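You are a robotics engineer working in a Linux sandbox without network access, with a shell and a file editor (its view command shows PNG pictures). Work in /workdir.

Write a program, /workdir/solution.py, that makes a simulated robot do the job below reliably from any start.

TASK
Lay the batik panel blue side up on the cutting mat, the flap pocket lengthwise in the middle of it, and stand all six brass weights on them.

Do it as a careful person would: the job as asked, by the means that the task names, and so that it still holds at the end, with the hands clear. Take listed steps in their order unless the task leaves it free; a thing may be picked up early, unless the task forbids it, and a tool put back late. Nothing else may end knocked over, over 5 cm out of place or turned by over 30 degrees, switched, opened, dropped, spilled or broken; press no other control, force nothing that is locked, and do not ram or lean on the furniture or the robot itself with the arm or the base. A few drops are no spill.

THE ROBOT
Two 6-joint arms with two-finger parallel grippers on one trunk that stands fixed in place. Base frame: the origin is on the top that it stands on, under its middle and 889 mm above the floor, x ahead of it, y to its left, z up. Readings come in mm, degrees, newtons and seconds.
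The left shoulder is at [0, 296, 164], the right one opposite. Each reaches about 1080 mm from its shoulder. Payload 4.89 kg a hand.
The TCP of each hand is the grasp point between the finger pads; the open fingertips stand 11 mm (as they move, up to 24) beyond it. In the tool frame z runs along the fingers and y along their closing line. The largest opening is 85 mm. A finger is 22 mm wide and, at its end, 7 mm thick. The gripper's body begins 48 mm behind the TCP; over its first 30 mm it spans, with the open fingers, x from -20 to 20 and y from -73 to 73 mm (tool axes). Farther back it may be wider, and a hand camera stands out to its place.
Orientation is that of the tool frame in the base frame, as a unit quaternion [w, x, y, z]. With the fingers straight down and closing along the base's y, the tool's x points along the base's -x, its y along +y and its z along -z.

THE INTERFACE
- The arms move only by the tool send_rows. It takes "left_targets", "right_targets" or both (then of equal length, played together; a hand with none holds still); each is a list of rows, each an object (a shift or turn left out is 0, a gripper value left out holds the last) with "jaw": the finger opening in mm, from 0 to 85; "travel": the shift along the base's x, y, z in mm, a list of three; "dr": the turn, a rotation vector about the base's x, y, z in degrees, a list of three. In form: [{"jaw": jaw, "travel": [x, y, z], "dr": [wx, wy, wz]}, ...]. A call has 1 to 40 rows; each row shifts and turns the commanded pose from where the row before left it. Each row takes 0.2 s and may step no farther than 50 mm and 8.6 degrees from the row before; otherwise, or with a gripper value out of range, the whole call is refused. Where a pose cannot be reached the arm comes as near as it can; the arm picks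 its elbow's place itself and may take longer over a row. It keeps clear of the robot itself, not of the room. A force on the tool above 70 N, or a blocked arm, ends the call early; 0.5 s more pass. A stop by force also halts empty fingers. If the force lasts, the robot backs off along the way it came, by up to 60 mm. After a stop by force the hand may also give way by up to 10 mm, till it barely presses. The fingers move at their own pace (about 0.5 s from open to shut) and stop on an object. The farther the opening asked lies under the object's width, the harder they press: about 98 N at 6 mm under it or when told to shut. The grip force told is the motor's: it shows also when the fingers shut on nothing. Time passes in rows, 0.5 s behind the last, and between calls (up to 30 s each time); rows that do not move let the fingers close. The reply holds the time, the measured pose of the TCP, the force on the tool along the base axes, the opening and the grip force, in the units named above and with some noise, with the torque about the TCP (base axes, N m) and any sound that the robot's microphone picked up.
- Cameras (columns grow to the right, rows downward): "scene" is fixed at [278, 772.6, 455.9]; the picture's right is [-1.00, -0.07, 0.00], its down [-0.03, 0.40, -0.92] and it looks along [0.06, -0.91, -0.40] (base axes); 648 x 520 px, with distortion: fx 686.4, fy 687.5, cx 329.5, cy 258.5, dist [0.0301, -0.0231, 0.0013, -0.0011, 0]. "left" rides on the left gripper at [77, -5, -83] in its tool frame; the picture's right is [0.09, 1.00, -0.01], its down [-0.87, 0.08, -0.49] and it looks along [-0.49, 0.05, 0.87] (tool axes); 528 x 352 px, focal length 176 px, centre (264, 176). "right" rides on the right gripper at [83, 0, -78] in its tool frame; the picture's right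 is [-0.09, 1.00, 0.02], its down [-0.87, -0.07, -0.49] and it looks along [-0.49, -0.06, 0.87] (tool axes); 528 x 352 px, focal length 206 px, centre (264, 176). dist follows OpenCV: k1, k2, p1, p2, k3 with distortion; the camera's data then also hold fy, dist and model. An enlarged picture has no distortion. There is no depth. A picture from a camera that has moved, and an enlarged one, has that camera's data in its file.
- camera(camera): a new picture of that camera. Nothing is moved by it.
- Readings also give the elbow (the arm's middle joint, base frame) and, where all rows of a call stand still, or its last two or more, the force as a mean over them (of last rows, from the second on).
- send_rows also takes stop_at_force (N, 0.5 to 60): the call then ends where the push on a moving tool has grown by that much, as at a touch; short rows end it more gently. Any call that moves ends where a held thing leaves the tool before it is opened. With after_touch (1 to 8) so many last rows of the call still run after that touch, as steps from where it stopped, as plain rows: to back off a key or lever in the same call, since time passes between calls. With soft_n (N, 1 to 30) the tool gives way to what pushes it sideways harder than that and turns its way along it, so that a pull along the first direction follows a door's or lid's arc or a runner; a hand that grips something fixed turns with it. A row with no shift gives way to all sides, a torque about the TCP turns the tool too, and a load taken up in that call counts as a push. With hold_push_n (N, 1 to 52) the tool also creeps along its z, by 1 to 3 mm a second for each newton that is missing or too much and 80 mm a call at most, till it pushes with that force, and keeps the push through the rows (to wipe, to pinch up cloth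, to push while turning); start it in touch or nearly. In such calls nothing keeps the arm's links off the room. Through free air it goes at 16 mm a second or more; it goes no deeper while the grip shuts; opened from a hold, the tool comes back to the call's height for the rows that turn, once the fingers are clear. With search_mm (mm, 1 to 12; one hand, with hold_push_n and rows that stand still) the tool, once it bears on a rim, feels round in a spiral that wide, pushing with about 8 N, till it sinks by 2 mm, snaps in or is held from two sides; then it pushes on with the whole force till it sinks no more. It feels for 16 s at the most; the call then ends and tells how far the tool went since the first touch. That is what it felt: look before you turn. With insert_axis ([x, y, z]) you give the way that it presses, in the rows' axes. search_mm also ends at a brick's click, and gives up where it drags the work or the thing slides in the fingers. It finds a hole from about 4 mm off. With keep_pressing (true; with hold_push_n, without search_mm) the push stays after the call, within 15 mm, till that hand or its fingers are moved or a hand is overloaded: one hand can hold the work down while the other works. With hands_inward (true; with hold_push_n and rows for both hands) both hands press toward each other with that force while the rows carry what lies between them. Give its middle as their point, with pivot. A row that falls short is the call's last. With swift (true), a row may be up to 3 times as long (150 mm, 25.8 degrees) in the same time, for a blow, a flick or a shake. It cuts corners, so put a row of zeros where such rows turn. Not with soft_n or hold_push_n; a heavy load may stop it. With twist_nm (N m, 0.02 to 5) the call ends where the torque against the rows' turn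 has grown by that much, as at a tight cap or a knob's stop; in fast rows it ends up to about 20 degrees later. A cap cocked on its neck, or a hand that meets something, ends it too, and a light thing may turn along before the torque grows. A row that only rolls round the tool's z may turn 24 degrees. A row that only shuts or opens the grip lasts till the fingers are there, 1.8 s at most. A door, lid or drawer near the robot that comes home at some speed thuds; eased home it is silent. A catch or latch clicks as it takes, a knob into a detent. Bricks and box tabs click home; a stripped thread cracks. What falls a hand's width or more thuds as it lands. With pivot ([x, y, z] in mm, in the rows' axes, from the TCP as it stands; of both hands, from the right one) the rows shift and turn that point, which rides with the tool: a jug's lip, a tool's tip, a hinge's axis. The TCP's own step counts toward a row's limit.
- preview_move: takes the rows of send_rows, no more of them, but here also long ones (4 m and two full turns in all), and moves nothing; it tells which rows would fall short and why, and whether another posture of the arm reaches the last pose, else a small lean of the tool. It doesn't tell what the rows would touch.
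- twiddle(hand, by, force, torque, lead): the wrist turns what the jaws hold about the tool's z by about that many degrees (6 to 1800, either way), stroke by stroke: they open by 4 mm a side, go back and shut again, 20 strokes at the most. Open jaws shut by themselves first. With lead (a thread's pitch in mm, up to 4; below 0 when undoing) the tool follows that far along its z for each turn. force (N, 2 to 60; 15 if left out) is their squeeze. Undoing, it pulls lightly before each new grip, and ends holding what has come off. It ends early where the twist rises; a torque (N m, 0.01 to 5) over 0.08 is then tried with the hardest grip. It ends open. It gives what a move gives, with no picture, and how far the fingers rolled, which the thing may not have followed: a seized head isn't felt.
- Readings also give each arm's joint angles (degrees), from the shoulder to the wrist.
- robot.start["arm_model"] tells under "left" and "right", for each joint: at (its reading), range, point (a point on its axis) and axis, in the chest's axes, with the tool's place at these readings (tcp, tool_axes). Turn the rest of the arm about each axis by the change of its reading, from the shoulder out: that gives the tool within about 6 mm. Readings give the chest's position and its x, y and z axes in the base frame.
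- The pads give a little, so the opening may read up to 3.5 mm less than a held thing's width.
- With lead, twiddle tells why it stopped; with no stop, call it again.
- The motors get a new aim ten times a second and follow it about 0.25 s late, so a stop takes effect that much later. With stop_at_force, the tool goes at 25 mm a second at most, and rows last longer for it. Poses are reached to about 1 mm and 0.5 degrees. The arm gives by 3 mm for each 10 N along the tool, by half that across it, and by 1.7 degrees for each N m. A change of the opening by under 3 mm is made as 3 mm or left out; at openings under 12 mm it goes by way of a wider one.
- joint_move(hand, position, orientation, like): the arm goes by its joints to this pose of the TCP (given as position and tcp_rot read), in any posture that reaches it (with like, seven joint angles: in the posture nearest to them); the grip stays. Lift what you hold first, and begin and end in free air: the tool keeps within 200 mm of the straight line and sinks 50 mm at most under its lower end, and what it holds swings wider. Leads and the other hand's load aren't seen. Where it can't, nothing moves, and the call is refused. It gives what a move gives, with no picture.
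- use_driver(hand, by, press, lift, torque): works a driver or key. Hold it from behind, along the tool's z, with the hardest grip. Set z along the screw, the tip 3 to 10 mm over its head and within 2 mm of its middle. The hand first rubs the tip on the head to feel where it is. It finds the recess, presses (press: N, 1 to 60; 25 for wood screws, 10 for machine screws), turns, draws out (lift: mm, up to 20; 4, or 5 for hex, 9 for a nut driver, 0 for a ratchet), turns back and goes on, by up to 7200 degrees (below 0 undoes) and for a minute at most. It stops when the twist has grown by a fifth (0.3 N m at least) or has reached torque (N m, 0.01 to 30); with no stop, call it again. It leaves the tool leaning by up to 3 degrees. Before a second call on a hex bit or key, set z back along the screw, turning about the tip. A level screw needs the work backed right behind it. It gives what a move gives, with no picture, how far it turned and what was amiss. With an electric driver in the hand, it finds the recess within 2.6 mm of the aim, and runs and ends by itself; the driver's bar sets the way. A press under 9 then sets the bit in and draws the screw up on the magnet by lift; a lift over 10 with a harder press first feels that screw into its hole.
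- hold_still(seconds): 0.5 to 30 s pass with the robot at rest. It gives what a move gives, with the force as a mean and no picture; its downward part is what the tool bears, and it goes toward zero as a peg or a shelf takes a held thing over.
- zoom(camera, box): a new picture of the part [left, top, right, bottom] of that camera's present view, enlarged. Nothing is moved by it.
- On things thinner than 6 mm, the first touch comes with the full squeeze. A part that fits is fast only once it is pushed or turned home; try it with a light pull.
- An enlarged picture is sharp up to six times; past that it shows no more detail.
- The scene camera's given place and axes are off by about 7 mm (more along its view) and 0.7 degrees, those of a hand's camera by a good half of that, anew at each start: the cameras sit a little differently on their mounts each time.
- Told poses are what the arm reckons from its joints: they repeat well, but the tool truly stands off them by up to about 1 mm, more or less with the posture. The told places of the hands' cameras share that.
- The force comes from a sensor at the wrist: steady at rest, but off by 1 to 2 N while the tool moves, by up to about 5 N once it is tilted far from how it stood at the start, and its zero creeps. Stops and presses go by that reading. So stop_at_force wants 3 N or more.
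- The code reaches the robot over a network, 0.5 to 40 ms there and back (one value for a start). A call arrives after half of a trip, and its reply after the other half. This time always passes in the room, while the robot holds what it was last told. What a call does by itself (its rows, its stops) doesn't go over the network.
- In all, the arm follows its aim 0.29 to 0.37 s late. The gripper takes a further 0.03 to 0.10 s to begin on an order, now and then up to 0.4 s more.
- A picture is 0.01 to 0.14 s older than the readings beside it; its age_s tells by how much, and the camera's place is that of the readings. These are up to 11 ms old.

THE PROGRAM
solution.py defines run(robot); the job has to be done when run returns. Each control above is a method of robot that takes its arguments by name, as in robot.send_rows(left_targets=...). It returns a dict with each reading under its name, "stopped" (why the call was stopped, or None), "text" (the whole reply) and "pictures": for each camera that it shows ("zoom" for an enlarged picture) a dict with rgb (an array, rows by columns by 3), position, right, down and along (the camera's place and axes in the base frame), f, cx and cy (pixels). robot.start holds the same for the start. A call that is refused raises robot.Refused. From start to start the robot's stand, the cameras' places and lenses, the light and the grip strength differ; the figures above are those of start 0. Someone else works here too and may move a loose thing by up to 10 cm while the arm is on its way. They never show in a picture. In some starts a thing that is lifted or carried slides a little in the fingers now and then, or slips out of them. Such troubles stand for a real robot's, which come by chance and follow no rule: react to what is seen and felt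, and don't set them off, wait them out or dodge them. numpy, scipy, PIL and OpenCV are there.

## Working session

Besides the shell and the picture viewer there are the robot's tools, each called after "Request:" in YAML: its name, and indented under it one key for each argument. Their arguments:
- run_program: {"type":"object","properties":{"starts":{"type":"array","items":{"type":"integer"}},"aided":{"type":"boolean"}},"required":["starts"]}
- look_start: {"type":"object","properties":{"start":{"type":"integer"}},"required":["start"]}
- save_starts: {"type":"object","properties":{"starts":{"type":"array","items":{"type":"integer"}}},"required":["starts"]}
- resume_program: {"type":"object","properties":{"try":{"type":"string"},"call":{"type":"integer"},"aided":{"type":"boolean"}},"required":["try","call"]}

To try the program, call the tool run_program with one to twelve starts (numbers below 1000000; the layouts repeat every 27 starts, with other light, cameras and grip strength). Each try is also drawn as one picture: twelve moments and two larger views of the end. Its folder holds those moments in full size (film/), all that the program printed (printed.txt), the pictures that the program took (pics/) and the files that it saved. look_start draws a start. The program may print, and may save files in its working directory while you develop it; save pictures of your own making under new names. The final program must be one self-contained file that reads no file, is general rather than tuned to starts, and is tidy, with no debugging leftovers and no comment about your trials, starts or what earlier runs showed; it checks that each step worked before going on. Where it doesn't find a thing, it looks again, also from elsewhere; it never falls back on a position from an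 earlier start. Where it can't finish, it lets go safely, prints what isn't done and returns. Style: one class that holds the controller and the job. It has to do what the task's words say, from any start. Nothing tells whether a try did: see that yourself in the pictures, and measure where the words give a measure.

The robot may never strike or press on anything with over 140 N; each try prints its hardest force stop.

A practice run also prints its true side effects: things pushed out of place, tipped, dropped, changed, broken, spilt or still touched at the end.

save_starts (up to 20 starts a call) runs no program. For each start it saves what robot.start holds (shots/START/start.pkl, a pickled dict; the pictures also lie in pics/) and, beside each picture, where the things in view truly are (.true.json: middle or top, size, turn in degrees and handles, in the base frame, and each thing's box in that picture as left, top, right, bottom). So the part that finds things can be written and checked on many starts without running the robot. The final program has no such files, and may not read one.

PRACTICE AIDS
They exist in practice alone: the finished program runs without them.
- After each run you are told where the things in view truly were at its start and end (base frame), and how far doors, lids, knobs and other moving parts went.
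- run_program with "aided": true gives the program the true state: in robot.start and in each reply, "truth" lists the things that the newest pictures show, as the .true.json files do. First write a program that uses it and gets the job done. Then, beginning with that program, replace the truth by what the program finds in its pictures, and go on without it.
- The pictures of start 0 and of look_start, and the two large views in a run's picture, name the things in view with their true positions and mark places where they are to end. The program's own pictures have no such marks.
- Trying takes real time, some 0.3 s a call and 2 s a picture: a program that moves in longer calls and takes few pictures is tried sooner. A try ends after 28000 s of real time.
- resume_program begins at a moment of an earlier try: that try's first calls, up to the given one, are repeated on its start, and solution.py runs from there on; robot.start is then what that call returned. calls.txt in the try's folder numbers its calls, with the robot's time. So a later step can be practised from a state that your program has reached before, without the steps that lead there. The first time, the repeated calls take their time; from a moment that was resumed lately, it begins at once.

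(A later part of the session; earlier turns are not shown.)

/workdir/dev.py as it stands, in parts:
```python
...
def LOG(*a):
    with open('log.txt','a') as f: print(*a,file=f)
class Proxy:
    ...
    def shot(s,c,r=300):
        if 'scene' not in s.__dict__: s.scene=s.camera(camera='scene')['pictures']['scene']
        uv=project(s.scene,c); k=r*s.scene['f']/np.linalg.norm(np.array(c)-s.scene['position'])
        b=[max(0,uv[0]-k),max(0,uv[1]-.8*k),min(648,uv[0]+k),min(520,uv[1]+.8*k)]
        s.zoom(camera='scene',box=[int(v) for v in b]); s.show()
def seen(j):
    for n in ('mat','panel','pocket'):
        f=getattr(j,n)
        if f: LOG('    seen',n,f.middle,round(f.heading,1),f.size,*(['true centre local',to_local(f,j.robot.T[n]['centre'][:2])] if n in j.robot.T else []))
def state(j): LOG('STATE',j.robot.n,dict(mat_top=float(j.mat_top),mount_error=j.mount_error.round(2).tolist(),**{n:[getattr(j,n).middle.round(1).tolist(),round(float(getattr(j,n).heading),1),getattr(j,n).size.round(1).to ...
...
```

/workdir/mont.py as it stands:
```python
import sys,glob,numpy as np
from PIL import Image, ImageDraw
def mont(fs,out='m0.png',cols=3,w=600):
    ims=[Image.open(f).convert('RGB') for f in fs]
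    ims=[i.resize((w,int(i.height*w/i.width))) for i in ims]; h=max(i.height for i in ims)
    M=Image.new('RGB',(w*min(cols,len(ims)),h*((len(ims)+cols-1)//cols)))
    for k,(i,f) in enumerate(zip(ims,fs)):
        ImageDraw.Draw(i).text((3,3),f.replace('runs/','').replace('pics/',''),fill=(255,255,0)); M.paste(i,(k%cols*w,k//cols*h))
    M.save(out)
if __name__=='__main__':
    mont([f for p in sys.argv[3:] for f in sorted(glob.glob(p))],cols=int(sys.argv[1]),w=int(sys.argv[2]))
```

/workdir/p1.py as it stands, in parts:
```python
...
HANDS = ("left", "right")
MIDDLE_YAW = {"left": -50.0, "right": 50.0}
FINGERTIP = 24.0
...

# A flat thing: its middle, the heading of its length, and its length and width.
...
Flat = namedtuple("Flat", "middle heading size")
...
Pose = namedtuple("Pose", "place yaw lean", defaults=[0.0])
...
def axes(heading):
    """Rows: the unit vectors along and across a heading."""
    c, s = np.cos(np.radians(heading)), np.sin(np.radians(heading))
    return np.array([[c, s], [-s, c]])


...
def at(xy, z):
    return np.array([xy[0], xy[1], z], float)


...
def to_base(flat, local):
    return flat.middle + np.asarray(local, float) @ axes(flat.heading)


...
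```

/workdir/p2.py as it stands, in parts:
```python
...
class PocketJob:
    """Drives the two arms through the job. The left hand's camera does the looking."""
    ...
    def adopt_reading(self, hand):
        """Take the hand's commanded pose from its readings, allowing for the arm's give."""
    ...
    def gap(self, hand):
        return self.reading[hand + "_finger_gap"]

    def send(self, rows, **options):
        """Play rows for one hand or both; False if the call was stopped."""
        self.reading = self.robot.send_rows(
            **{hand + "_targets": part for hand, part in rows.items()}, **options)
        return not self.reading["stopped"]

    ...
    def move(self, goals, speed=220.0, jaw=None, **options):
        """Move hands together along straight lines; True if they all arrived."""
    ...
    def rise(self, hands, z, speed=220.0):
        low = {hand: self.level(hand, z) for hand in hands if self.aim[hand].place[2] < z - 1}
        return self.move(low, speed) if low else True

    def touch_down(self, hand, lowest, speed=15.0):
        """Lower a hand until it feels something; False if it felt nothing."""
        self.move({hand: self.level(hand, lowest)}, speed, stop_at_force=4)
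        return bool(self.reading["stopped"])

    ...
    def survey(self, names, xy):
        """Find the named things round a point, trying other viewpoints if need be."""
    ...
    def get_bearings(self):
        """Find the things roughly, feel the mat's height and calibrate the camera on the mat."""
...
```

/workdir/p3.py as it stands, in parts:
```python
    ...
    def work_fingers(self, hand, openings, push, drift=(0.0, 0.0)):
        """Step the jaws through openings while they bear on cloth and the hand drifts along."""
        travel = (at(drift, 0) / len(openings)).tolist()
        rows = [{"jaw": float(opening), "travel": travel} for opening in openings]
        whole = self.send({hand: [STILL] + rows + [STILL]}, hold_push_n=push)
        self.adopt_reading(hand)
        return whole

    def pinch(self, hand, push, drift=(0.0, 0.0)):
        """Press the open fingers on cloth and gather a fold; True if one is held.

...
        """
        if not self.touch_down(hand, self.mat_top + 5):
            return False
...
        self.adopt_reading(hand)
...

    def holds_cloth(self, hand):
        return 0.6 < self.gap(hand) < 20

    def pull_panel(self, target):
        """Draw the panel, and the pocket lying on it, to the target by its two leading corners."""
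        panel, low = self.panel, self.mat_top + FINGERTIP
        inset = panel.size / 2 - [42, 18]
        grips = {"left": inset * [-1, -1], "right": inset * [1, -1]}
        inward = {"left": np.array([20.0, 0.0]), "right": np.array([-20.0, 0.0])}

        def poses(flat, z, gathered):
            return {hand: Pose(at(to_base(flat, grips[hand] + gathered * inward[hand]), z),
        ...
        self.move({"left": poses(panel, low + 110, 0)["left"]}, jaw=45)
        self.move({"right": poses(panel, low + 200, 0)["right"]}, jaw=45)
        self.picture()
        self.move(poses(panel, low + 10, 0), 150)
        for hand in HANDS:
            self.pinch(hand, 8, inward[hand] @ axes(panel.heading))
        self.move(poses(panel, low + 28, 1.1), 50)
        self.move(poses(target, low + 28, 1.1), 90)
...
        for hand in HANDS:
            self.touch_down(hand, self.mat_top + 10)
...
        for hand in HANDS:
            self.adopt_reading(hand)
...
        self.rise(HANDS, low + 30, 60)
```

View /workdir/m0.png

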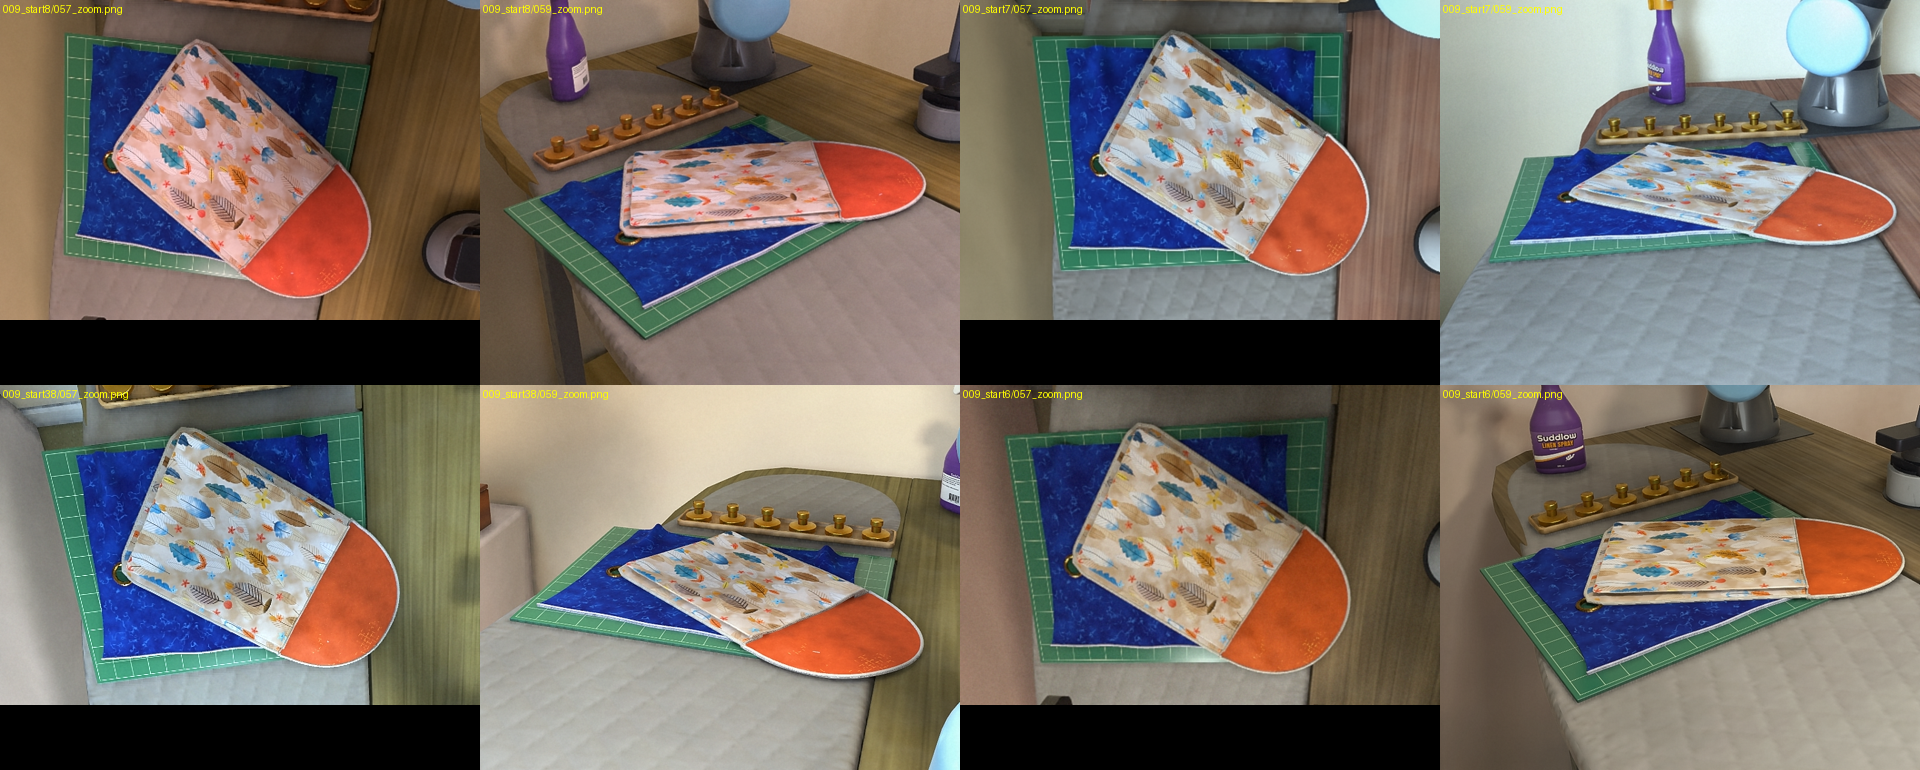

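```bash
cd /workdir; python3 - <<'E'
s=open('p3.py').read()
a=s.index("    def pinch("); b=s.index("    def pull_panel")
s=s[:a]+'''    def pinch(self, hand, push, drift=(0.0, 0.0)):
        """Press the open fingers on cloth and gather a fold; True if one is held.

        The hand eases off the top before the full squeeze, which would wedge the cloth against it.
        """
        if not self.touch_down(hand, self.mat_top + 5):
            return False
        steps = int(self.gap(hand) // 8)
        self.work_fingers(hand, np.linspace(self.gap(hand), 9, steps + 1)[1:], push, drift)
        ease = self.reading[hand + "_position"][2] + 2.5 - self.aim[hand].place[2]
        self.send({hand: [{"travel": [0, 0, float(ease)]}, STILL, STILL, {"jaw": 0}]})
        self.adopt_reading(hand)
        return self.holds_cloth(hand)

    def holds_cloth(self, hand):
        return 0.6 < self.gap(hand) < 20

'''+s[b:]
s=s.replace('[{"travel": [0, 0, 0]}] + rows + [{"travel": [0, 0, 0]}]},\n                          hold','[STILL] + rows + [STILL]}, hold')
a=s.index("        self.move(poses(target, low + 7")
s=s[:a]+'''        self.move(poses(target, low + 6, 1.0), 50)
        self.move(poses(target, low + 6, 0.3), 50, jaw=36)
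        for hand in HANDS:
            self.touch_down(hand, self.mat_top + 10)
        self.robot.shot(at(self.mat.middle,0))
        rows = {hand: [STILL] + [{"travel": at(-0.15 * inward[hand] @ axes(target.heading), 0).tolist(), "jaw": jaw} for jaw in (40, 44, 48, 52, 56, 60)] for hand in HANDS}
        self.send(rows, hold_push_n=4)
        for hand in HANDS:
            self.adopt_reading(hand)
        self.robot.shot(at(self.mat.middle,0))
        self.rise(HANDS, low + 30, 60)
'''
open('p3.py','w').write(s)
s=open('p1.py').read()
s=s.replace('FINGERTIP = 24.0\n','FINGERTIP = 24.0\nSTILL = {"travel": [0, 0, 0]}\n')
open('p1.py','w').write(s)
E
cat > e7.py <<'E'
def run(robot):
    V={898:1,744:2,999:3,924:4}[int(robot.start['pictures']['scene']['position'][0])]
    R=Proxy(robot); j=PocketJob(R); j.get_bearings()
    j.survey(['mat'],j.mat.middle); j.survey(['panel','pocket'],j.panel.middle+[-30,15]); LOG('BEGIN',V)
    j.pull_panel(Flat(to_base(j.mat,[5,4]),j.mat.heading+1,j.panel.size))
    j.survey(['mat','panel','pocket'],j.mat.middle+[-30,10]); R.shot(at(j.mat.middle,0)); state(j)
    low=j.mat_top+FINGERTIP; P=j.pocket; T=Flat(to_base(j.panel,[-28,0]),j.panel.heading,P.size); c=at(j.mat.middle,0)
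    G={'left':[-36,0],'right':[P.size[0]/2-34,0]}; LE={'left':-8,'right':12}
    def poses(f,z,k,hs=HANDS,sl=0): return {h:Pose(at(to_base(f,np.add(G[h],[k*LE[h]*0.42-sl*np.sign(LE[h]),0])),z),f.heading,k*LE[h]) for h in hs}
    def grab(h,f):
        j.move(poses(f,low+120,0,[h]),jaw=62); j.move(poses(f,low+16,0,[h]),150); return j.pinch(h,12)
    if V in (1,4):
        L=45 if V==1 else 100
        j.move(poses(P,low+120,0,['left']),jaw=62); j.move(poses(P,low+200,0,['right']),jaw=62); j.move(poses(P,low+18,0),150)
        j.touch_down('left',low-10); j.pinch('right',12); j.pinch('left',12); R.shot(c)
        j.move(poses(P,low+L,0.5,sl=3),60); R.shot(c); j.move(poses(T,low+L,1,sl=3),80); R.shot(c)
        j.move(poses(T,low+14,1),50); j.move(poses(T,low+14,1),jaw=62); j.rise(HANDS,low+60,100)
    elif V==2:
        grab('left',P); R.shot(c); j.move(poses(P,low+100,0,['left']),60); R.shot(c); j.move(poses(T,low+100,0,['left']),50); R.shot(c)
        j.move(poses(T,low+14,0,['left']),50); j.move(poses(T,low+14,0,['left']),jaw=62); j.rise(HANDS,low+60,100)
    else:
        G['left']=G['right']
        grab('left',P); R.shot(c); j.move(poses(P,low+50,0,['left']),60); R.shot(c); j.move(poses(T,low+50,0,['left']),50); R.shot(c)
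        j.move(poses(T,low+14,0,['left']),50); j.move(poses(T,low+14,0,['left']),jaw=62); j.rise(HANDS,low+60,100)
    j.survey(['mat','panel','pocket'],j.mat.middle+[-30,10]); seen(j); R.shot(c); state(j)
E
cat p1.py p2.py p3.py dev.py e7.py > solution.py; python3 -c "import solution"
```

```text
(no output)
```

Request:
run_program:
  starts: [8,6,9,2]
  aided: true

```text
start 8: the program ran to its end; ended at 122 s after 77 calls; force stops 1, the hardest at 82 N; side effects: none; picture: runs/010_start8/film.png
truly, at the start (base frame, mm): batik panel middle [448.0, 243.0, 0.0], its own corners [[297.0, 392.0, 0.0], [264.0, 123.0, 0.0], [607.0, 97.0, 0.0], [635.0, 359.0, 0.0]], 100% lying open; flap pocket middle [399.0, 253.0, 4.0], its own corners [[306.0, 428.0, 0.0], [205.0, 289.0, 0.0], [453.0, 91.0, 2.0], [570.0, 251.0, 3.0]], 100% lying open; brass pattern weight middle [199.0, -306.0, 17.0], turned -109.0 degrees; brass pattern weight middle [252.0, -309.0, 17.0], turned -93.0 degrees; brass pattern weight middle [305.0, -312.0, 17.0], turned -93.0 degrees; brass pattern weight middle [358.0, -314.0, 17.0], turned -93.0 degrees; brass pattern weight middle [411.0, -317.0, 17.0], turned -93.0 degrees; brass pattern weight middle [464.0, -320.0, 17.0], turned -93.0 degrees; green cutting mat middle [383.0, -84.0, 1.0], turned -93.0 degrees; small spray bottle middle [323.0, -522.0, 111.0], turned 40.0 degrees; wooden weight tray middle [331.0, -313.0, 4.0], turned -93.0 degrees
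truly, at the end (base frame, mm): batik panel middle [391.0, -90.0, 4.0], its own corners [[232.0, 53.0, 4.0], [222.0, -218.0, 4.0], [551.0, -230.0, 8.0], [571.0, 32.0, 4.0]], 100% lying open; flap pocket middle [400.0, -90.0, 8.0], its own corners [[226.0, 3.0, 6.0], [219.0, -167.0, 12.0], [534.0, -195.0, 12.0], [543.0, 2.0, 7.0]], 100% lying open; brass pattern weight middle [199.0, -306.0, 17.0], turned -109.0 degrees; brass pattern weight middle [252.0, -309.0, 17.0], turned -93.0 degrees; brass pattern weight middle [305.0, -312.0, 17.0], turned -93.0 degrees; brass pattern weight middle [358.0, -314.0, 17.0], turned -93.0 degrees; brass pattern weight middle [411.0, -317.0, 17.0], turned -93.0 degrees; brass pattern weight middle [464.0, -320.0, 17.0], turned -93.0 degrees; green cutting mat middle [383.0, -84.0, 1.0], turned -93.0 degrees; small spray bottle middle [323.0, -522.0, 111.0], turned 40.0 degrees

start 6: the program ran to its end; ended at 106 s after 71 calls; force stops 2, the hardest at 104 N; side effects: none; picture: runs/010_start6/film.png
truly, at the start (base frame, mm): batik panel middle [431.0, 341.0, 0.0], its own corners [[269.0, 479.0, 0.0], [257.0, 207.0, 0.0], [600.0, 207.0, 0.0], [609.0, 470.0, 0.0]], 100% lying open; flap pocket middle [382.0, 347.0, 3.0], its own corners [[276.0, 515.0, 0.0], [185.0, 369.0, 0.0], [447.0, 189.0, 2.0], [553.0, 358.0, 3.0]], 100% lying open; brass pattern weight middle [224.0, -225.0, 17.0], turned 92.0 degrees; brass pattern weight middle [277.0, -224.0, 17.0], turned -89.0 degrees; brass pattern weight middle [330.0, -223.0, 17.0], turned -89.0 degrees; brass pattern weight middle [383.0, -221.0, 17.0], turned -89.0 degrees; brass pattern weight middle [435.0, -220.0, 17.0], turned -89.0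 degrees; brass pattern weight middle [488.0, -219.0, 17.0], turned -89.0 degrees; green cutting mat middle [398.0, 11.0, 1.0], turned -88.0 degrees; small spray bottle middle [414.0, -425.0, 111.0], turned 162.0 degrees; wooden weight tray middle [356.0, -222.0, 4.0], turned -89.0 degrees
truly, at the end (base frame, mm): batik panel middle [495.0, 57.0, 2.0], its own corners [[428.0, 259.0, 0.0], [278.0, 33.0, 4.0], [566.0, -141.0, 4.0], [699.0, 77.0, -50.0]], 100% lying open; flap pocket middle [483.0, 54.0, 8.0], its own corners [[396.0, 231.0, 2.0], [290.0, 96.0, 5.0], [530.0, -110.0, 14.0], [652.0, 46.0, -4.0]], 100% lying open; brass pattern weight middle [224.0, -225.0, 17.0], turned 92.0 degrees; brass pattern weight middle [277.0, -224.0, 17.0], turned -89.0 degrees; brass pattern weight middle [330.0, -223.0, 17.0], turned -89.0 degrees; brass pattern weight middle [383.0, -221.0, 17.0], turned -89.0 degrees; brass pattern weight middle [435.0, -220.0, 17.0], turned -89.0 degrees; brass pattern weight middle [488.0, -219.0, 17.0], turned -89.0 degrees; green cutting mat middle [398.0, 11.0, 1.0], turned -88.0 degrees; small spray bottle middle [414.0, -425.0, 111.0], turned 162.0 degrees

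start 9: the program ran to its end; ended at 100 s after 71 calls; force stops 1, the hardest at 93 N; side effects: none; picture: runs/010_start9/film.png
truly, at the start (base frame, mm): batik panel middle [486.0, 229.0, -6.0], its own corners [[353.0, 395.0, -6.0], [290.0, 131.0, -6.0], [627.0, 65.0, -6.0], [685.0, 322.0, -6.0]], 100% lying open; flap pocket middle [439.0, 245.0, -2.0], its own corners [[367.0, 429.0, -6.0], [251.0, 303.0, -6.0], [473.0, 77.0, -4.0], [609.0, 222.0, -2.0]], 100% lying open; brass pattern weight middle [175.0, -287.0, 11.0], turned -104.0 degrees; brass pattern weight middle [227.0, -296.0, 11.0], turned -100.0 degrees; brass pattern weight middle [279.0, -305.0, 11.0], turned -100.0 degrees; brass pattern weight middle [332.0, -314.0, 11.0], turned -100.0 degrees; brass pattern weight middle [384.0, -323.0, 11.0], turned -100.0 degrees; brass pattern weight middle [436.0, -332.0, 11.0], turned -100.0 degrees; green cutting mat middle [388.0, -84.0, -5.0], turned -100.0 degrees; small spray bottle middle [307.0, -522.0, 105.0], turned -26.0 degrees; wooden weight tray middle [305.0, -310.0, -2.0], turned -100.0 degrees
truly, at the end (base frame, mm): batik panel middle [487.0, -69.0, -4.0], its own corners [[455.0, 141.0, -6.0], [271.0, -56.0, -2.0], [524.0, -278.0, 1.0], [694.0, -86.0, -49.0]], 100% lying open; flap pocket middle [502.0, -57.0, 1.0], its own corners [[448.0, 134.0, -3.0], [320.0, 20.0, 0.0], [520.0, -226.0, 9.0], [664.0, -95.0, -20.0]], 100% lying open; brass pattern weight middle [175.0, -287.0, 11.0], turned -104.0 degrees; brass pattern weight middle [227.0, -296.0, 11.0], turned -100.0 degrees; brass pattern weight middle [279.0, -305.0, 11.0], turned -100.0 degrees; brass pattern weight middle [332.0, -314.0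, 11.0], turned -100.0 degrees; brass pattern weight middle [384.0, -323.0, 11.0], turned -100.0 degrees; brass pattern weight middle [436.0, -332.0, 11.0], turned -100.0 degrees; green cutting mat middle [389.0, -84.0, -5.0], turned -100.0 degrees; small spray bottle middle [307.0, -522.0, 105.0], turned -26.0 degrees

start 2: the program ran to its end; ended at 119 s after 77 calls; force stops 0; side effects: none; picture: runs/010_start2/film.png
truly, at the start (base frame, mm): batik panel middle [474.0, 293.0, -2.0], its own corners [[316.0, 435.0, -2.0], [295.0, 165.0, -2.0], [638.0, 154.0, -2.0], [655.0, 417.0, -2.0]], 100% lying open; flap pocket middle [425.0, 301.0, 2.0], its own corners [[324.0, 471.0, -2.0], [229.0, 329.0, -2.0], [485.0, 141.0, 0.0], [596.0, 306.0, 2.0]], 100% lying open; brass pattern weight middle [249.0, -267.0, 15.0], turned 86.0 degrees; brass pattern weight middle [302.0, -267.0, 15.0], turned -90.0 degrees; brass pattern weight middle [355.0, -268.0, 15.0], turned -90.0 degrees; brass pattern weight middle [408.0, -268.0, 15.0], turned -90.0 degrees; brass pattern weight middle [461.0, -268.0, 15.0], turned -90.0 degrees; brass pattern weight middle [514.0, -269.0, 15.0], turned -90.0 degrees; green cutting mat middle [430.0, -41.0, -1.0], turned -93.0 degrees; small spray bottle middle [308.0, -451.0, 109.0], turned -74.0 degrees; wooden weight tray middle [381.0, -268.0, 2.0], turned -90.0 degrees
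truly, at the end (base frame, mm): batik panel middle [438.0, -44.0, 3.0], its own corners [[285.0, 105.0, 2.0], [261.0, -164.0, 2.0], [593.0, -190.0, 6.0], [623.0, 71.0, 2.0]], 100% lying open; flap pocket middle [441.0, -41.0, 6.0], its own corners [[274.0, 64.0, 4.0], [255.0, -106.0, 5.0], [567.0, -155.0, 10.0], [591.0, 41.0, 5.0]], 100% lying open; brass pattern weight middle [249.0, -267.0, 15.0], turned 86.0 degrees; brass pattern weight middle [302.0, -267.0, 15.0], turned -90.0 degrees; brass pattern weight middle [355.0, -268.0, 15.0], turned -90.0 degrees; brass pattern weight middle [408.0, -268.0, 15.0], turned -90.0 degrees; brass pattern weight middle [461.0, -268.0, 15.0], turned -90.0 degrees; brass pattern weight middle [514.0, -269.0, 15.0], turned -90.0 degrees; green cutting mat middle [430.0, -41.0, -1.0], turned -93.0 degrees; small spray bottle middle [308.0, -451.0, 109.0], turned -74.0 degrees
```

```bash
cd /workdir; for s in 8 6 9 2; do echo == $s; sed -n '/BEGIN/,$p' runs/010_start$s/log.txt | grep -v 'true pock\|STATE\|seen' | grep -E -A1 'hold=(8|12)|limit' | grep -v '^--' | cut -c1-150; grep 'true panel' runs/010_start$s/log.txt | head -3| tail -1; done;  python3 mont.py 4 480 $(for s in 8 2; do ls runs/010_start$s/pics/*zoom.png | tail -5 | sed -n '1p;3,5p'; done; for s in 6 9; do ls runs/010_start$s/pics/*zoom.png | tail -5 | sed -n '1,2p'; done)
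```

```text
== 8
#30 t44.1 (10) l [330.3, 139.8, 25.5] F[-0.2, 0.1, 4.0] g10.4/18 hold=8 row 7 (left hand): the force on the tool passed its limit at 82 N (the reading
#31 t46.4 (11) l [330.4, 139.7, 28.5] F[0.3, 0.1, 0.4] g3.2/50 
#33 t50.9 (15) r [541.7, 121.9, 25.9] F[2.1, 0.4, 8.2] g9.9/21 hold=8 
#34 t52.5 (7) r [541.5, 121.3, 26.7] F[1.1, 0.4, 0.8] g8.4/42 
#58 t91.8 (26) r [446.3, -149.4, 33.6] F[-1.5, 0.9, 11.0] g10.4/13 hold=12 
#59 t98.0 (69) r [445.6, -149.3, 36.4] F[-1.0, 0.8, 4.4] g7.1/25 
#61 t102.9 (41) l [282.1, -39.7, 31.6] F[1.6, -2.8, 12.7] g8.8/8 hold=12 
#62 t104.5 (18) l [281.2, -38.7, 33.9] F[1.3, -0.4, 1.1] g4.3/44 
    true panel [389 -88   4] -2.2 [[230, 53, 4], [219, -218, 4], [550, -227, 7], [570, 36, 4]] 18.0 1.0
== 6
#30 t43.9 (7) l [308.5, 227.3, 25.8] F[2.5, 0.8, 1.3] g14.7/0 hold=8 row 5 (left hand): the force on the tool passed its limit at 104 N (the readings 
#31 t44.5 (4) l [308.3, 227.5, 25.8] F[-0.1, 1.0, 1.3] g14.7/0 row 1 (left hand): the force on the tool passed its limit at 81 N (the readings are fro
#32 t46.6 (7) r [552.5, 226.9, 22.6] F[-0.3, -1.1, 1.6] g45.3/0 stop=4 row 8 (right hand): touch
#33 t48.7 (10) r [535.0, 227.0, 24.9] F[4.3, -0.3, 7.4] g7.6/3 hold=8 
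#34 t50.5 (9) r [532.0, 226.5, 25.7] F[-0.3, -0.2, 1.9] g2.8/73 
#57 t88.2 (33) l [422.7, 151.2, 31.4] F[-1.0, -0.2, 11.1] g7.6/6 hold=12 
#58 t89.8 (14) l [421.3, 152.4, 33.3] F[0.2, 1.1, 0.5] g3.9/88 
    true panel [491  57   2] -32.4 [[423, 259, 0], [274, 33, 4], [558, -139, 4], [698, 76, -43]] 19.0 1.0
== 9
#30 t41.5 (8) l [342.3, 140.6, 19.6] F[-0.3, 0.1, 2.4] g15.1/0 hold=8 row 5 (left hand): the force on the tool passed its limit at 93 N (the readings 
#31 t43.2 (4) l [341.9, 140.7, 22.2] F[-0.3, -0.6, -0.2] g0.0/58 
#33 t47.1 (11) r [565.1, 95.9, 19.2] F[4.2, -0.4, 7.3] g10.5/14 hold=8 
#34 t49.0 (8) r [562.5, 96.0, 20.0] F[1.0, 0.2, 0.7] g7.6/60 
#57 t83.3 (21) l [489.7, -145.5, 27.2] F[0.7, 1.6, 11.4] g9.2/11 hold=12 
#58 t85.0 (14) l [488.5, -144.9, 28.3] F[0.2, 0.2, 3.3] g6.3/76 
    true panel [485 -61  -3] -42.5 [[454, 149, -6], [267, -46, -2], [518, -268, -1], [695, -80, -43]] 9.0 1.0
== 2
#30 t42.8 (11) l [360.9, 184.5, 23.4] F[0.6, -1.5, 8.2] g7.9/1 hold=8 
#31 t44.5 (8) l [360.6, 184.8, 26.7] F[-0.3, -0.1, 0.0] g3.2/16 
#33 t48.7 (11) r [572.1, 177.9, 23.4] F[3.1, -1.2, 7.1] g10.8/8 hold=8 
#34 t50.3 (8) r [570.8, 178.0, 24.3] F[0.8, 0.2, 0.3] g10.1/17 
#58 t90.7 (29) r [492.0, -103.4, 30.6] F[-1.2, 1.2, 12.6] g15.8/12 hold=12 
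#59 t92.3 (14) r [491.2, -103.8, 33.6] F[0.1, 1.7, 3.5] g13.0/13 
#61 t96.7 (32) l [331.5, 10.0, 29.9] F[1.8, -3.2, 10.1] g12.2/11 hold=12 
#62 t98.8 (21) l [331.1, 10.7, 31.9] F[1.3, -1.8, 1.4] g10.8/18 
    true panel [437 -42   3] -3.7 [[282, 103, 2], [261, -166, 2], [595, -185, 5], [621, 78, 2]] 11.0 1.0
```

View /workdir/m0.png

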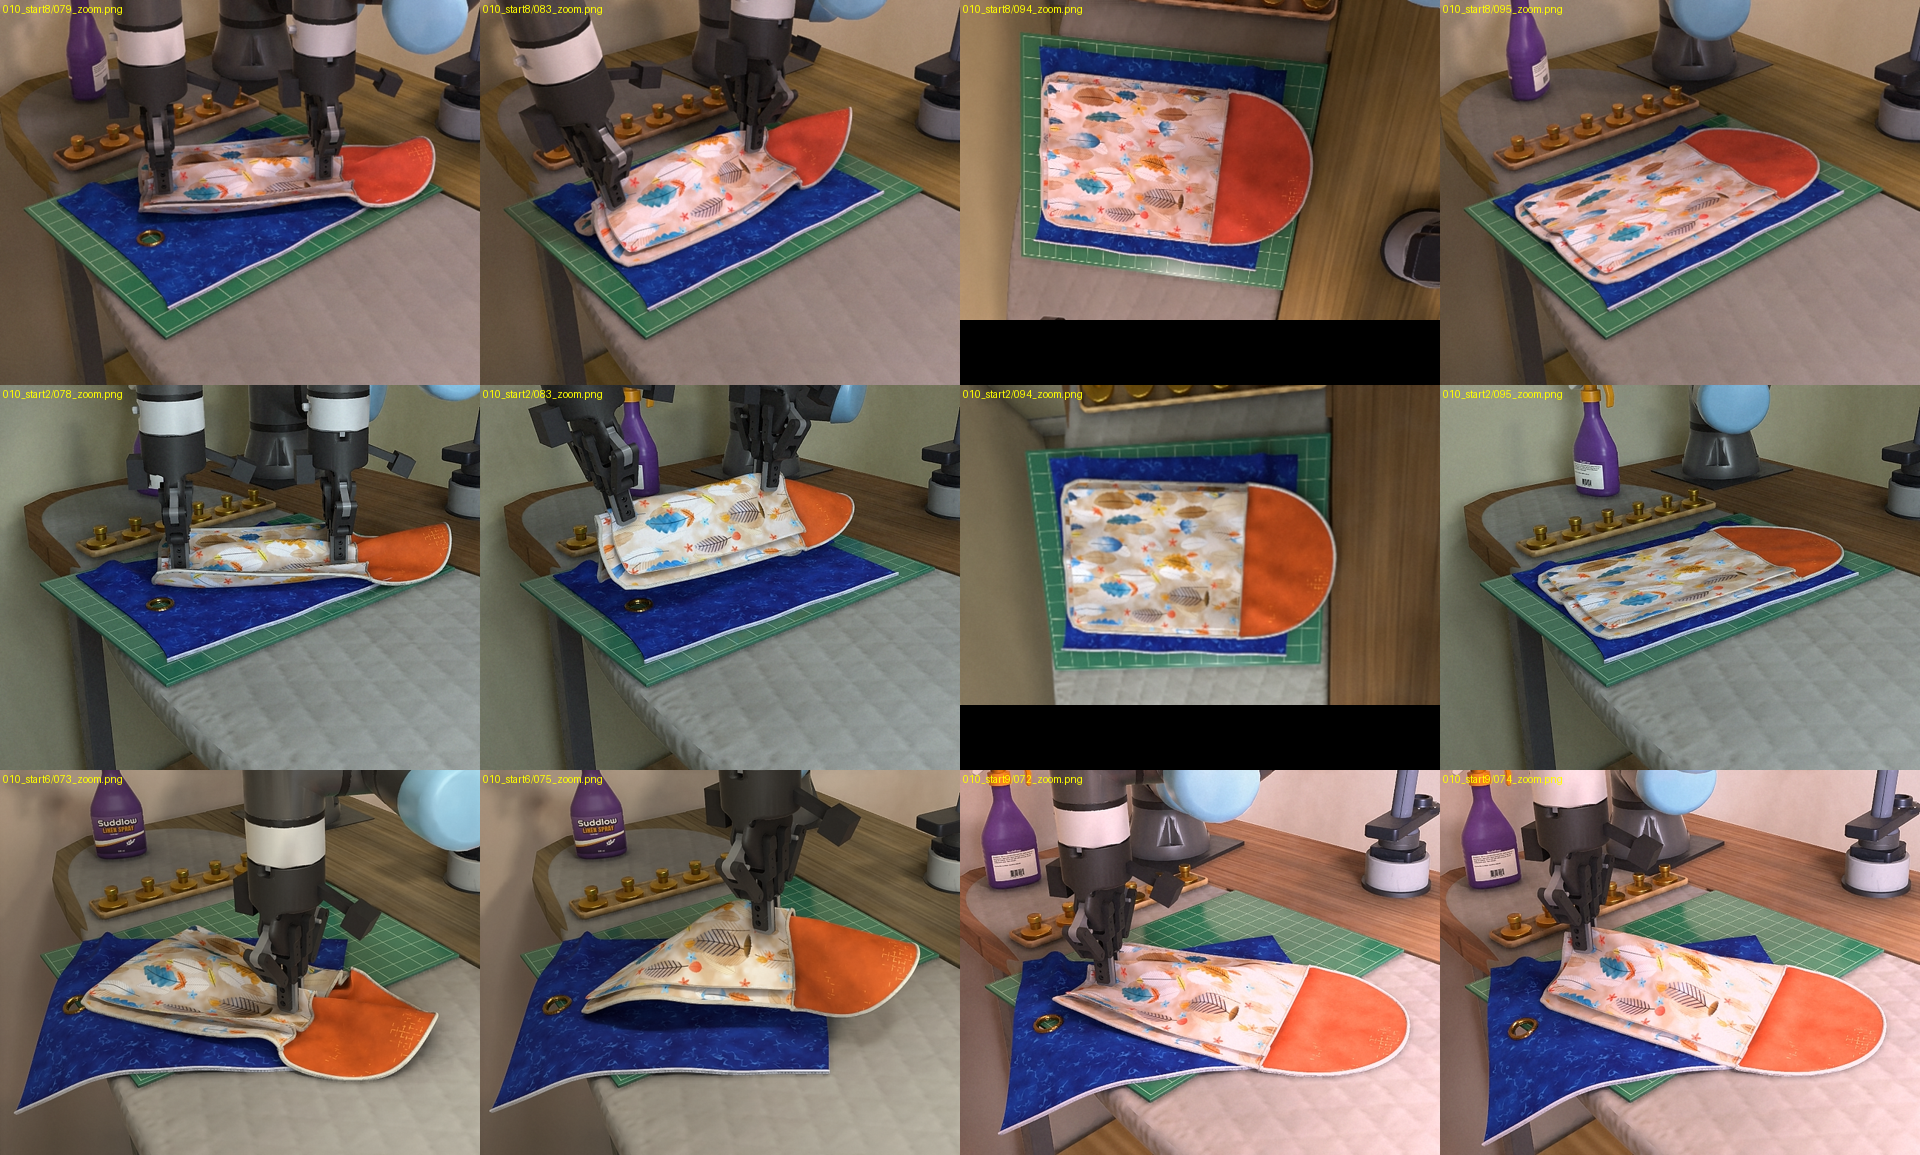

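```bash
cd /workdir && ls && cat p1.py
```

```text
base.py
col.py
dev.py
e1.py
e2.py
e3.py
e4.py
e5.py
e6.py
e7.py
m0.png
m1.png
mont.py
ov.py
p1.py
p2.py
p3.py
pics
runs
shots
solution.py
start0
tp.py
tr.py
util.py
"""Lay the batik panel on the mat, centre the flap pocket on it and weight both down.

Lengths are in mm, angles in degrees and forces in N, all in the base frame.
"""
from collections import namedtuple

import cv2
import numpy as np
from scipy.optimize import least_squares
from scipy.spatial.transform import Rotation

# Pictures are redrawn as plans of the work top: rows run along x, columns along y, 1 mm each.
PLAN_ORIGIN = np.array([0.0, -650.0])
PLAN_XY = np.moveaxis(np.indices((850, 1350)), 0, -1) + PLAN_ORIGIN

# Nominal sizes; the fits find the actual ones.
MAT_SIZE = np.array([410.0, 310.0])
PANEL_SIZE = np.array([338.0, 266.0])
POCKET_SIZE = np.array([390.0, 214.0])
FLAP_SHARE = 0.345
WEIGHT_RADIUS = 20.0
WEIGHT_HEIGHT = 29.0
DISC_HEIGHT = 8.0
MAT_THICKNESS = 4.0
WEIGHT_COUNT = 6

HANDS = ("left", "right")
MIDDLE_YAW = {"left": -50.0, "right": 50.0}
FINGERTIP = 24.0
STILL = {"travel": [0, 0, 0]}

# A flat thing: its middle, the heading of its length, and its length and width.
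# The pocket's heading points from the flap to the closed end.
Flat = namedtuple("Flat", "middle heading size")
# A hand: fingers down, leant about their closing line, then turned about the vertical.
Pose = namedtuple("Pose", "place yaw lean", defaults=[0.0])


# ---------------------------------------------------------------- geometry

def wrap(angle, period=360.0):
    return (angle + period / 2) % period - period / 2


def axes(heading):
    """Rows: the unit vectors along and across a heading."""
    c, s = np.cos(np.radians(heading)), np.sin(np.radians(heading))
    return np.array([[c, s], [-s, c]])


def bearing(vector):
    return np.degrees(np.arctan2(vector[1], vector[0]))


def distance(a, b):
    return float(np.linalg.norm(np.asarray(a)[:2] - np.asarray(b)[:2]))


def at(xy, z):
    return np.array([xy[0], xy[1], z], float)


def attitude(yaw, lean):
    return Rotation.from_euler("ZY", [yaw, 180 + lean], degrees=True)


def to_base(flat, local):
    return flat.middle + np.asarray(local, float) @ axes(flat.heading)


def to_local(flat, xy):
    return (np.asarray(xy, float) - flat.middle) @ axes(flat.heading).T


def corners(flat):
    return to_base(flat, np.array([[-1, -1], [1, -1], [1, 1], [-1, 1]]) * flat.size / 2)


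def outside_box(flat, xy):
    """How far points lie outside a rectangle (negative inside)."""
    return (np.abs(to_local(flat, xy)) - flat.size / 2).max(-1)


def outside_pocket(flat, xy):
    """How far points lie outside the pocket: a rectangle with half an ellipse for a flap."""
    local = to_local(flat, xy)
    radii = flat.size * [FLAP_SHARE, 0.5]
    unit = (local + [flat.size[0] / 2 - radii[0], 0]) / radii
    radius = np.linalg.norm(unit, axis=-1)
    oval = (radius - 1) * radius / (np.linalg.norm(unit / radii, axis=-1) + 1e-9)
    return np.where(unit[..., 0] < 0, oval, outside_box(flat, xy))


# ---------------------------------------------------------------- vision

def project(picture, points):
    rays = np.asarray(points, float) - picture["position"]
    depth = np.maximum(rays @ picture["along"], 1.0)[..., None]
    across = np.stack([rays @ picture["right"], rays @ picture["down"]], -1)
    return picture["f"] * across / depth + [picture["cx"], picture["cy"]]


def plan_of(picture, height):
    """Hue (-60 to 300), saturation and value of the level plane at a height; black if unseen."""
    pixels = (project(picture, np.dstack([PLAN_XY, np.full(PLAN_XY.shape[:2], height)])) - 0.5)
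    rgb = cv2.remap(np.float32(picture["rgb"]) / 255, np.float32(np.clip(pixels, -9, 9999)),
                    None, cv2.INTER_LINEAR)
    hue, saturation, value = cv2.split(
        cv2.cvtColor(cv2.GaussianBlur(rgb, (0, 0), 1.0), cv2.COLOR_RGB2HSV))
    return (hue + 60) % 360 - 60, saturation, value


def cell(xy):
    """The row and column of points in a plan."""
    return tuple(np.int32(np.round(xy - PLAN_ORIGIN)).T)


def disc(radius):
    return cv2.getStructuringElement(cv2.MORPH_ELLIPSE, (2 * radius + 1, 2 * radius + 1))


def patches(mask, least_area):
    """The connected parts of a tidied mask, largest first."""
    mask = cv2.morphologyEx(np.uint8(mask), cv2.MORPH_CLOSE, disc(2))
    mask = cv2.morphologyEx(mask, cv2.MORPH_OPEN, disc(2))
    count, labels, stats, _ = cv2.connectedComponentsWithStats(mask)
    order = sorted(range(1, count), key=lambda k: -stats[k, cv2.CC_STAT_AREA])
    return [labels == k for k in order if stats[k, cv2.CC_STAT_AREA] >= least_area]


def rim(mask):
    contours, _ = cv2.findContours(np.uint8(mask), cv2.RETR_LIST, cv2.CHAIN_APPROX_NONE)
    return np.vstack([c[:, 0, ::-1] for c in contours] + [np.zeros((0, 2))]) + PLAN_ORIGIN


def blue(plan):
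    hue, saturation, value = plan
    return (hue > 212) & (hue < 250) & (saturation > 0.5) & (value > 0.08)


def green(plan):
    hue, saturation, value = plan
    return (hue > 105) & (hue < 182) & (saturation > 0.3) & (value > 0.08)


def fit(outside, guess, points):
    """The outline nearest to most of the points, its size held loosely to the guess's."""
    points = points[np.abs(outside(guess, points)) < 18][::2]
    if len(points) < 100:
        return None

    def misfit(p):
        return np.r_[outside(Flat(p[:2], p[2], p[3:]), points), 0.3 * (p[3:] - guess.size)]

    p = least_squares(misfit, np.r_[guess.middle, guess.heading, guess.size],
                      loss="cauchy", f_scale=3.0).x
    return Flat(p[:2], p[2], p[3:])


def find_sheet(mask, size, hidden):
    """The rectangle of about this size that a mask shows, not counting its hidden edges."""
    points = np.zeros((0, 2))
    for patch in patches(mask, 250)[:40]:
        edge = rim(patch)
        joined = np.vstack([points, edge[~hidden[cell(edge)]]])
        if len(joined) and all(sorted(cv2.minAreaRect(np.float32(joined))[1]) < 1.15 * size[::-1]):
            points = joined
    if len(points) < 200:
        return None
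    middle, sides, heading = cv2.minAreaRect(np.float32(points))
    heading = wrap(heading + (90 if sides[0] < sides[1] else 0), 180)
    sheet = fit(outside_box, Flat(np.array(middle), heading, np.sort(sides)[::-1]), points)
    return sheet if sheet and all(np.abs(sheet.size / size - 1) < 0.2) else None


def find_pocket(plan):
    """The pocket, by its orange flap and by its edges against panel and mat."""
    hue, saturation, value = plan
    glow = saturation * value * ((hue > -15) & (hue < 30) & (saturation > 0.5))
    seed = np.unravel_index(cv2.blur(glow, (70, 70)).argmax(), glow.shape)
    near = np.linalg.norm(PLAN_XY - PLAN_XY[seed], axis=-1) < 30
    tone = [np.median(channel[near]) for channel in plan]
    alike = (np.abs(hue - tone[0]) < 9) & (saturation > 0.75 * tone[1]) & (value > 0.6 * tone[2])
    alike = cv2.morphologyEx(np.uint8(alike), cv2.MORPH_OPEN, disc(4))
    _, labels = cv2.connectedComponents(alike)
    flap = labels == np.median(labels[near])
    scale = np.sqrt(flap.sum() / (0.93 * np.pi / 4 * FLAP_SHARE * POCKET_SIZE.prod()))
    if tone[1] < 0.5 or not 0.8 < scale < 1.2:
        return None
    centroid, edge = PLAN_XY[flap].mean(0), rim(flap)
    size = scale * POCKET_SIZE
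    mouth = (FLAP_SHARE - 0.5) * size[0]
    lead = 0.42 * FLAP_SHARE * size[0] - mouth

    def misfit(flat):
        off = np.maximum(outside_pocket(flat, edge) + 3, to_local(flat, edge)[:, 0] - mouth)
        return np.minimum(np.abs(off), 15).mean()

    guess = min((Flat(centroid + lead * axes(a)[0], a, size) for a in range(-180, 180)), key=misfit)
    edge = rim(cv2.dilate(np.uint8(flap), disc(4)))
    ground = rim(sum(patches(blue(plan) | green(plan), 2000), np.zeros(flap.shape)))
    return fit(outside_pocket, guess,
               np.vstack([edge[to_local(guess, edge)[:, 0] < mouth - 12], ground]))


def find_flats(plan):
    """Mat, panel and pocket by name; None for what the plan does not show."""
    pocket = find_pocket(plan)

    hidden = cv2.dilate(np.uint8(plan[2] < 0.01), disc(8)) > 0
    if pocket:
        hidden |= outside_pocket(pocket, PLAN_XY) < 6
    panel = find_sheet(blue(plan), PANEL_SIZE, hidden)
    hidden |= cv2.dilate(np.uint8(blue(plan)), disc(7)) > 0
    return {"mat": find_sheet(green(plan), MAT_SIZE, hidden), "panel": panel, "pocket": pocket}


def roundness(plan, radius):
    """For each place, how clearly edges run round it at this radius (1 for a perfect circle)."""
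    _, saturation, value = plan
    turns = 0
    for channel in (np.log(value + 0.03), 2 * saturation):
        turns = turns + np.square(np.gradient(channel, axis=0) + 1j * np.gradient(channel, axis=1))
    turns = turns / (np.abs(turns) + 0.025 ** 2)
    rows, columns = np.indices((55, 55)) - 27
    ring = np.exp(-0.5 * np.square(np.hypot(rows, columns) - radius))
    ring = np.complex64(ring / ring.sum() * np.exp(2j * np.arctan2(columns, rows)))
    return (cv2.filter2D(np.float32(turns.real), -1, ring.real.copy())
            + cv2.filter2D(np.float32(turns.imag), -1, ring.imag.copy()))


def find_weights(picture, ground):
    """The places of the round, strongly yellow spots that have a weight's size."""
    plan = plan_of(picture, ground + DISC_HEIGHT)
    hue, saturation, value = plan
    brass = saturation * np.clip((22 - np.abs(hue - 42)) / 4, 0, 1) * (value > 0.06)
    colour = cv2.filter2D(brass, -1, disc(16) / disc(16).sum())
    shape = np.max([roundness(plan, WEIGHT_RADIUS * k) for k in (0.95, 1.0, 1.05)], 0)
    score = shape * colour
    peak = score == cv2.dilate(score, np.ones((45, 45)))
    return list(PLAN_XY[peak & (shape > 0.58) & (colour > 0.55)])
```

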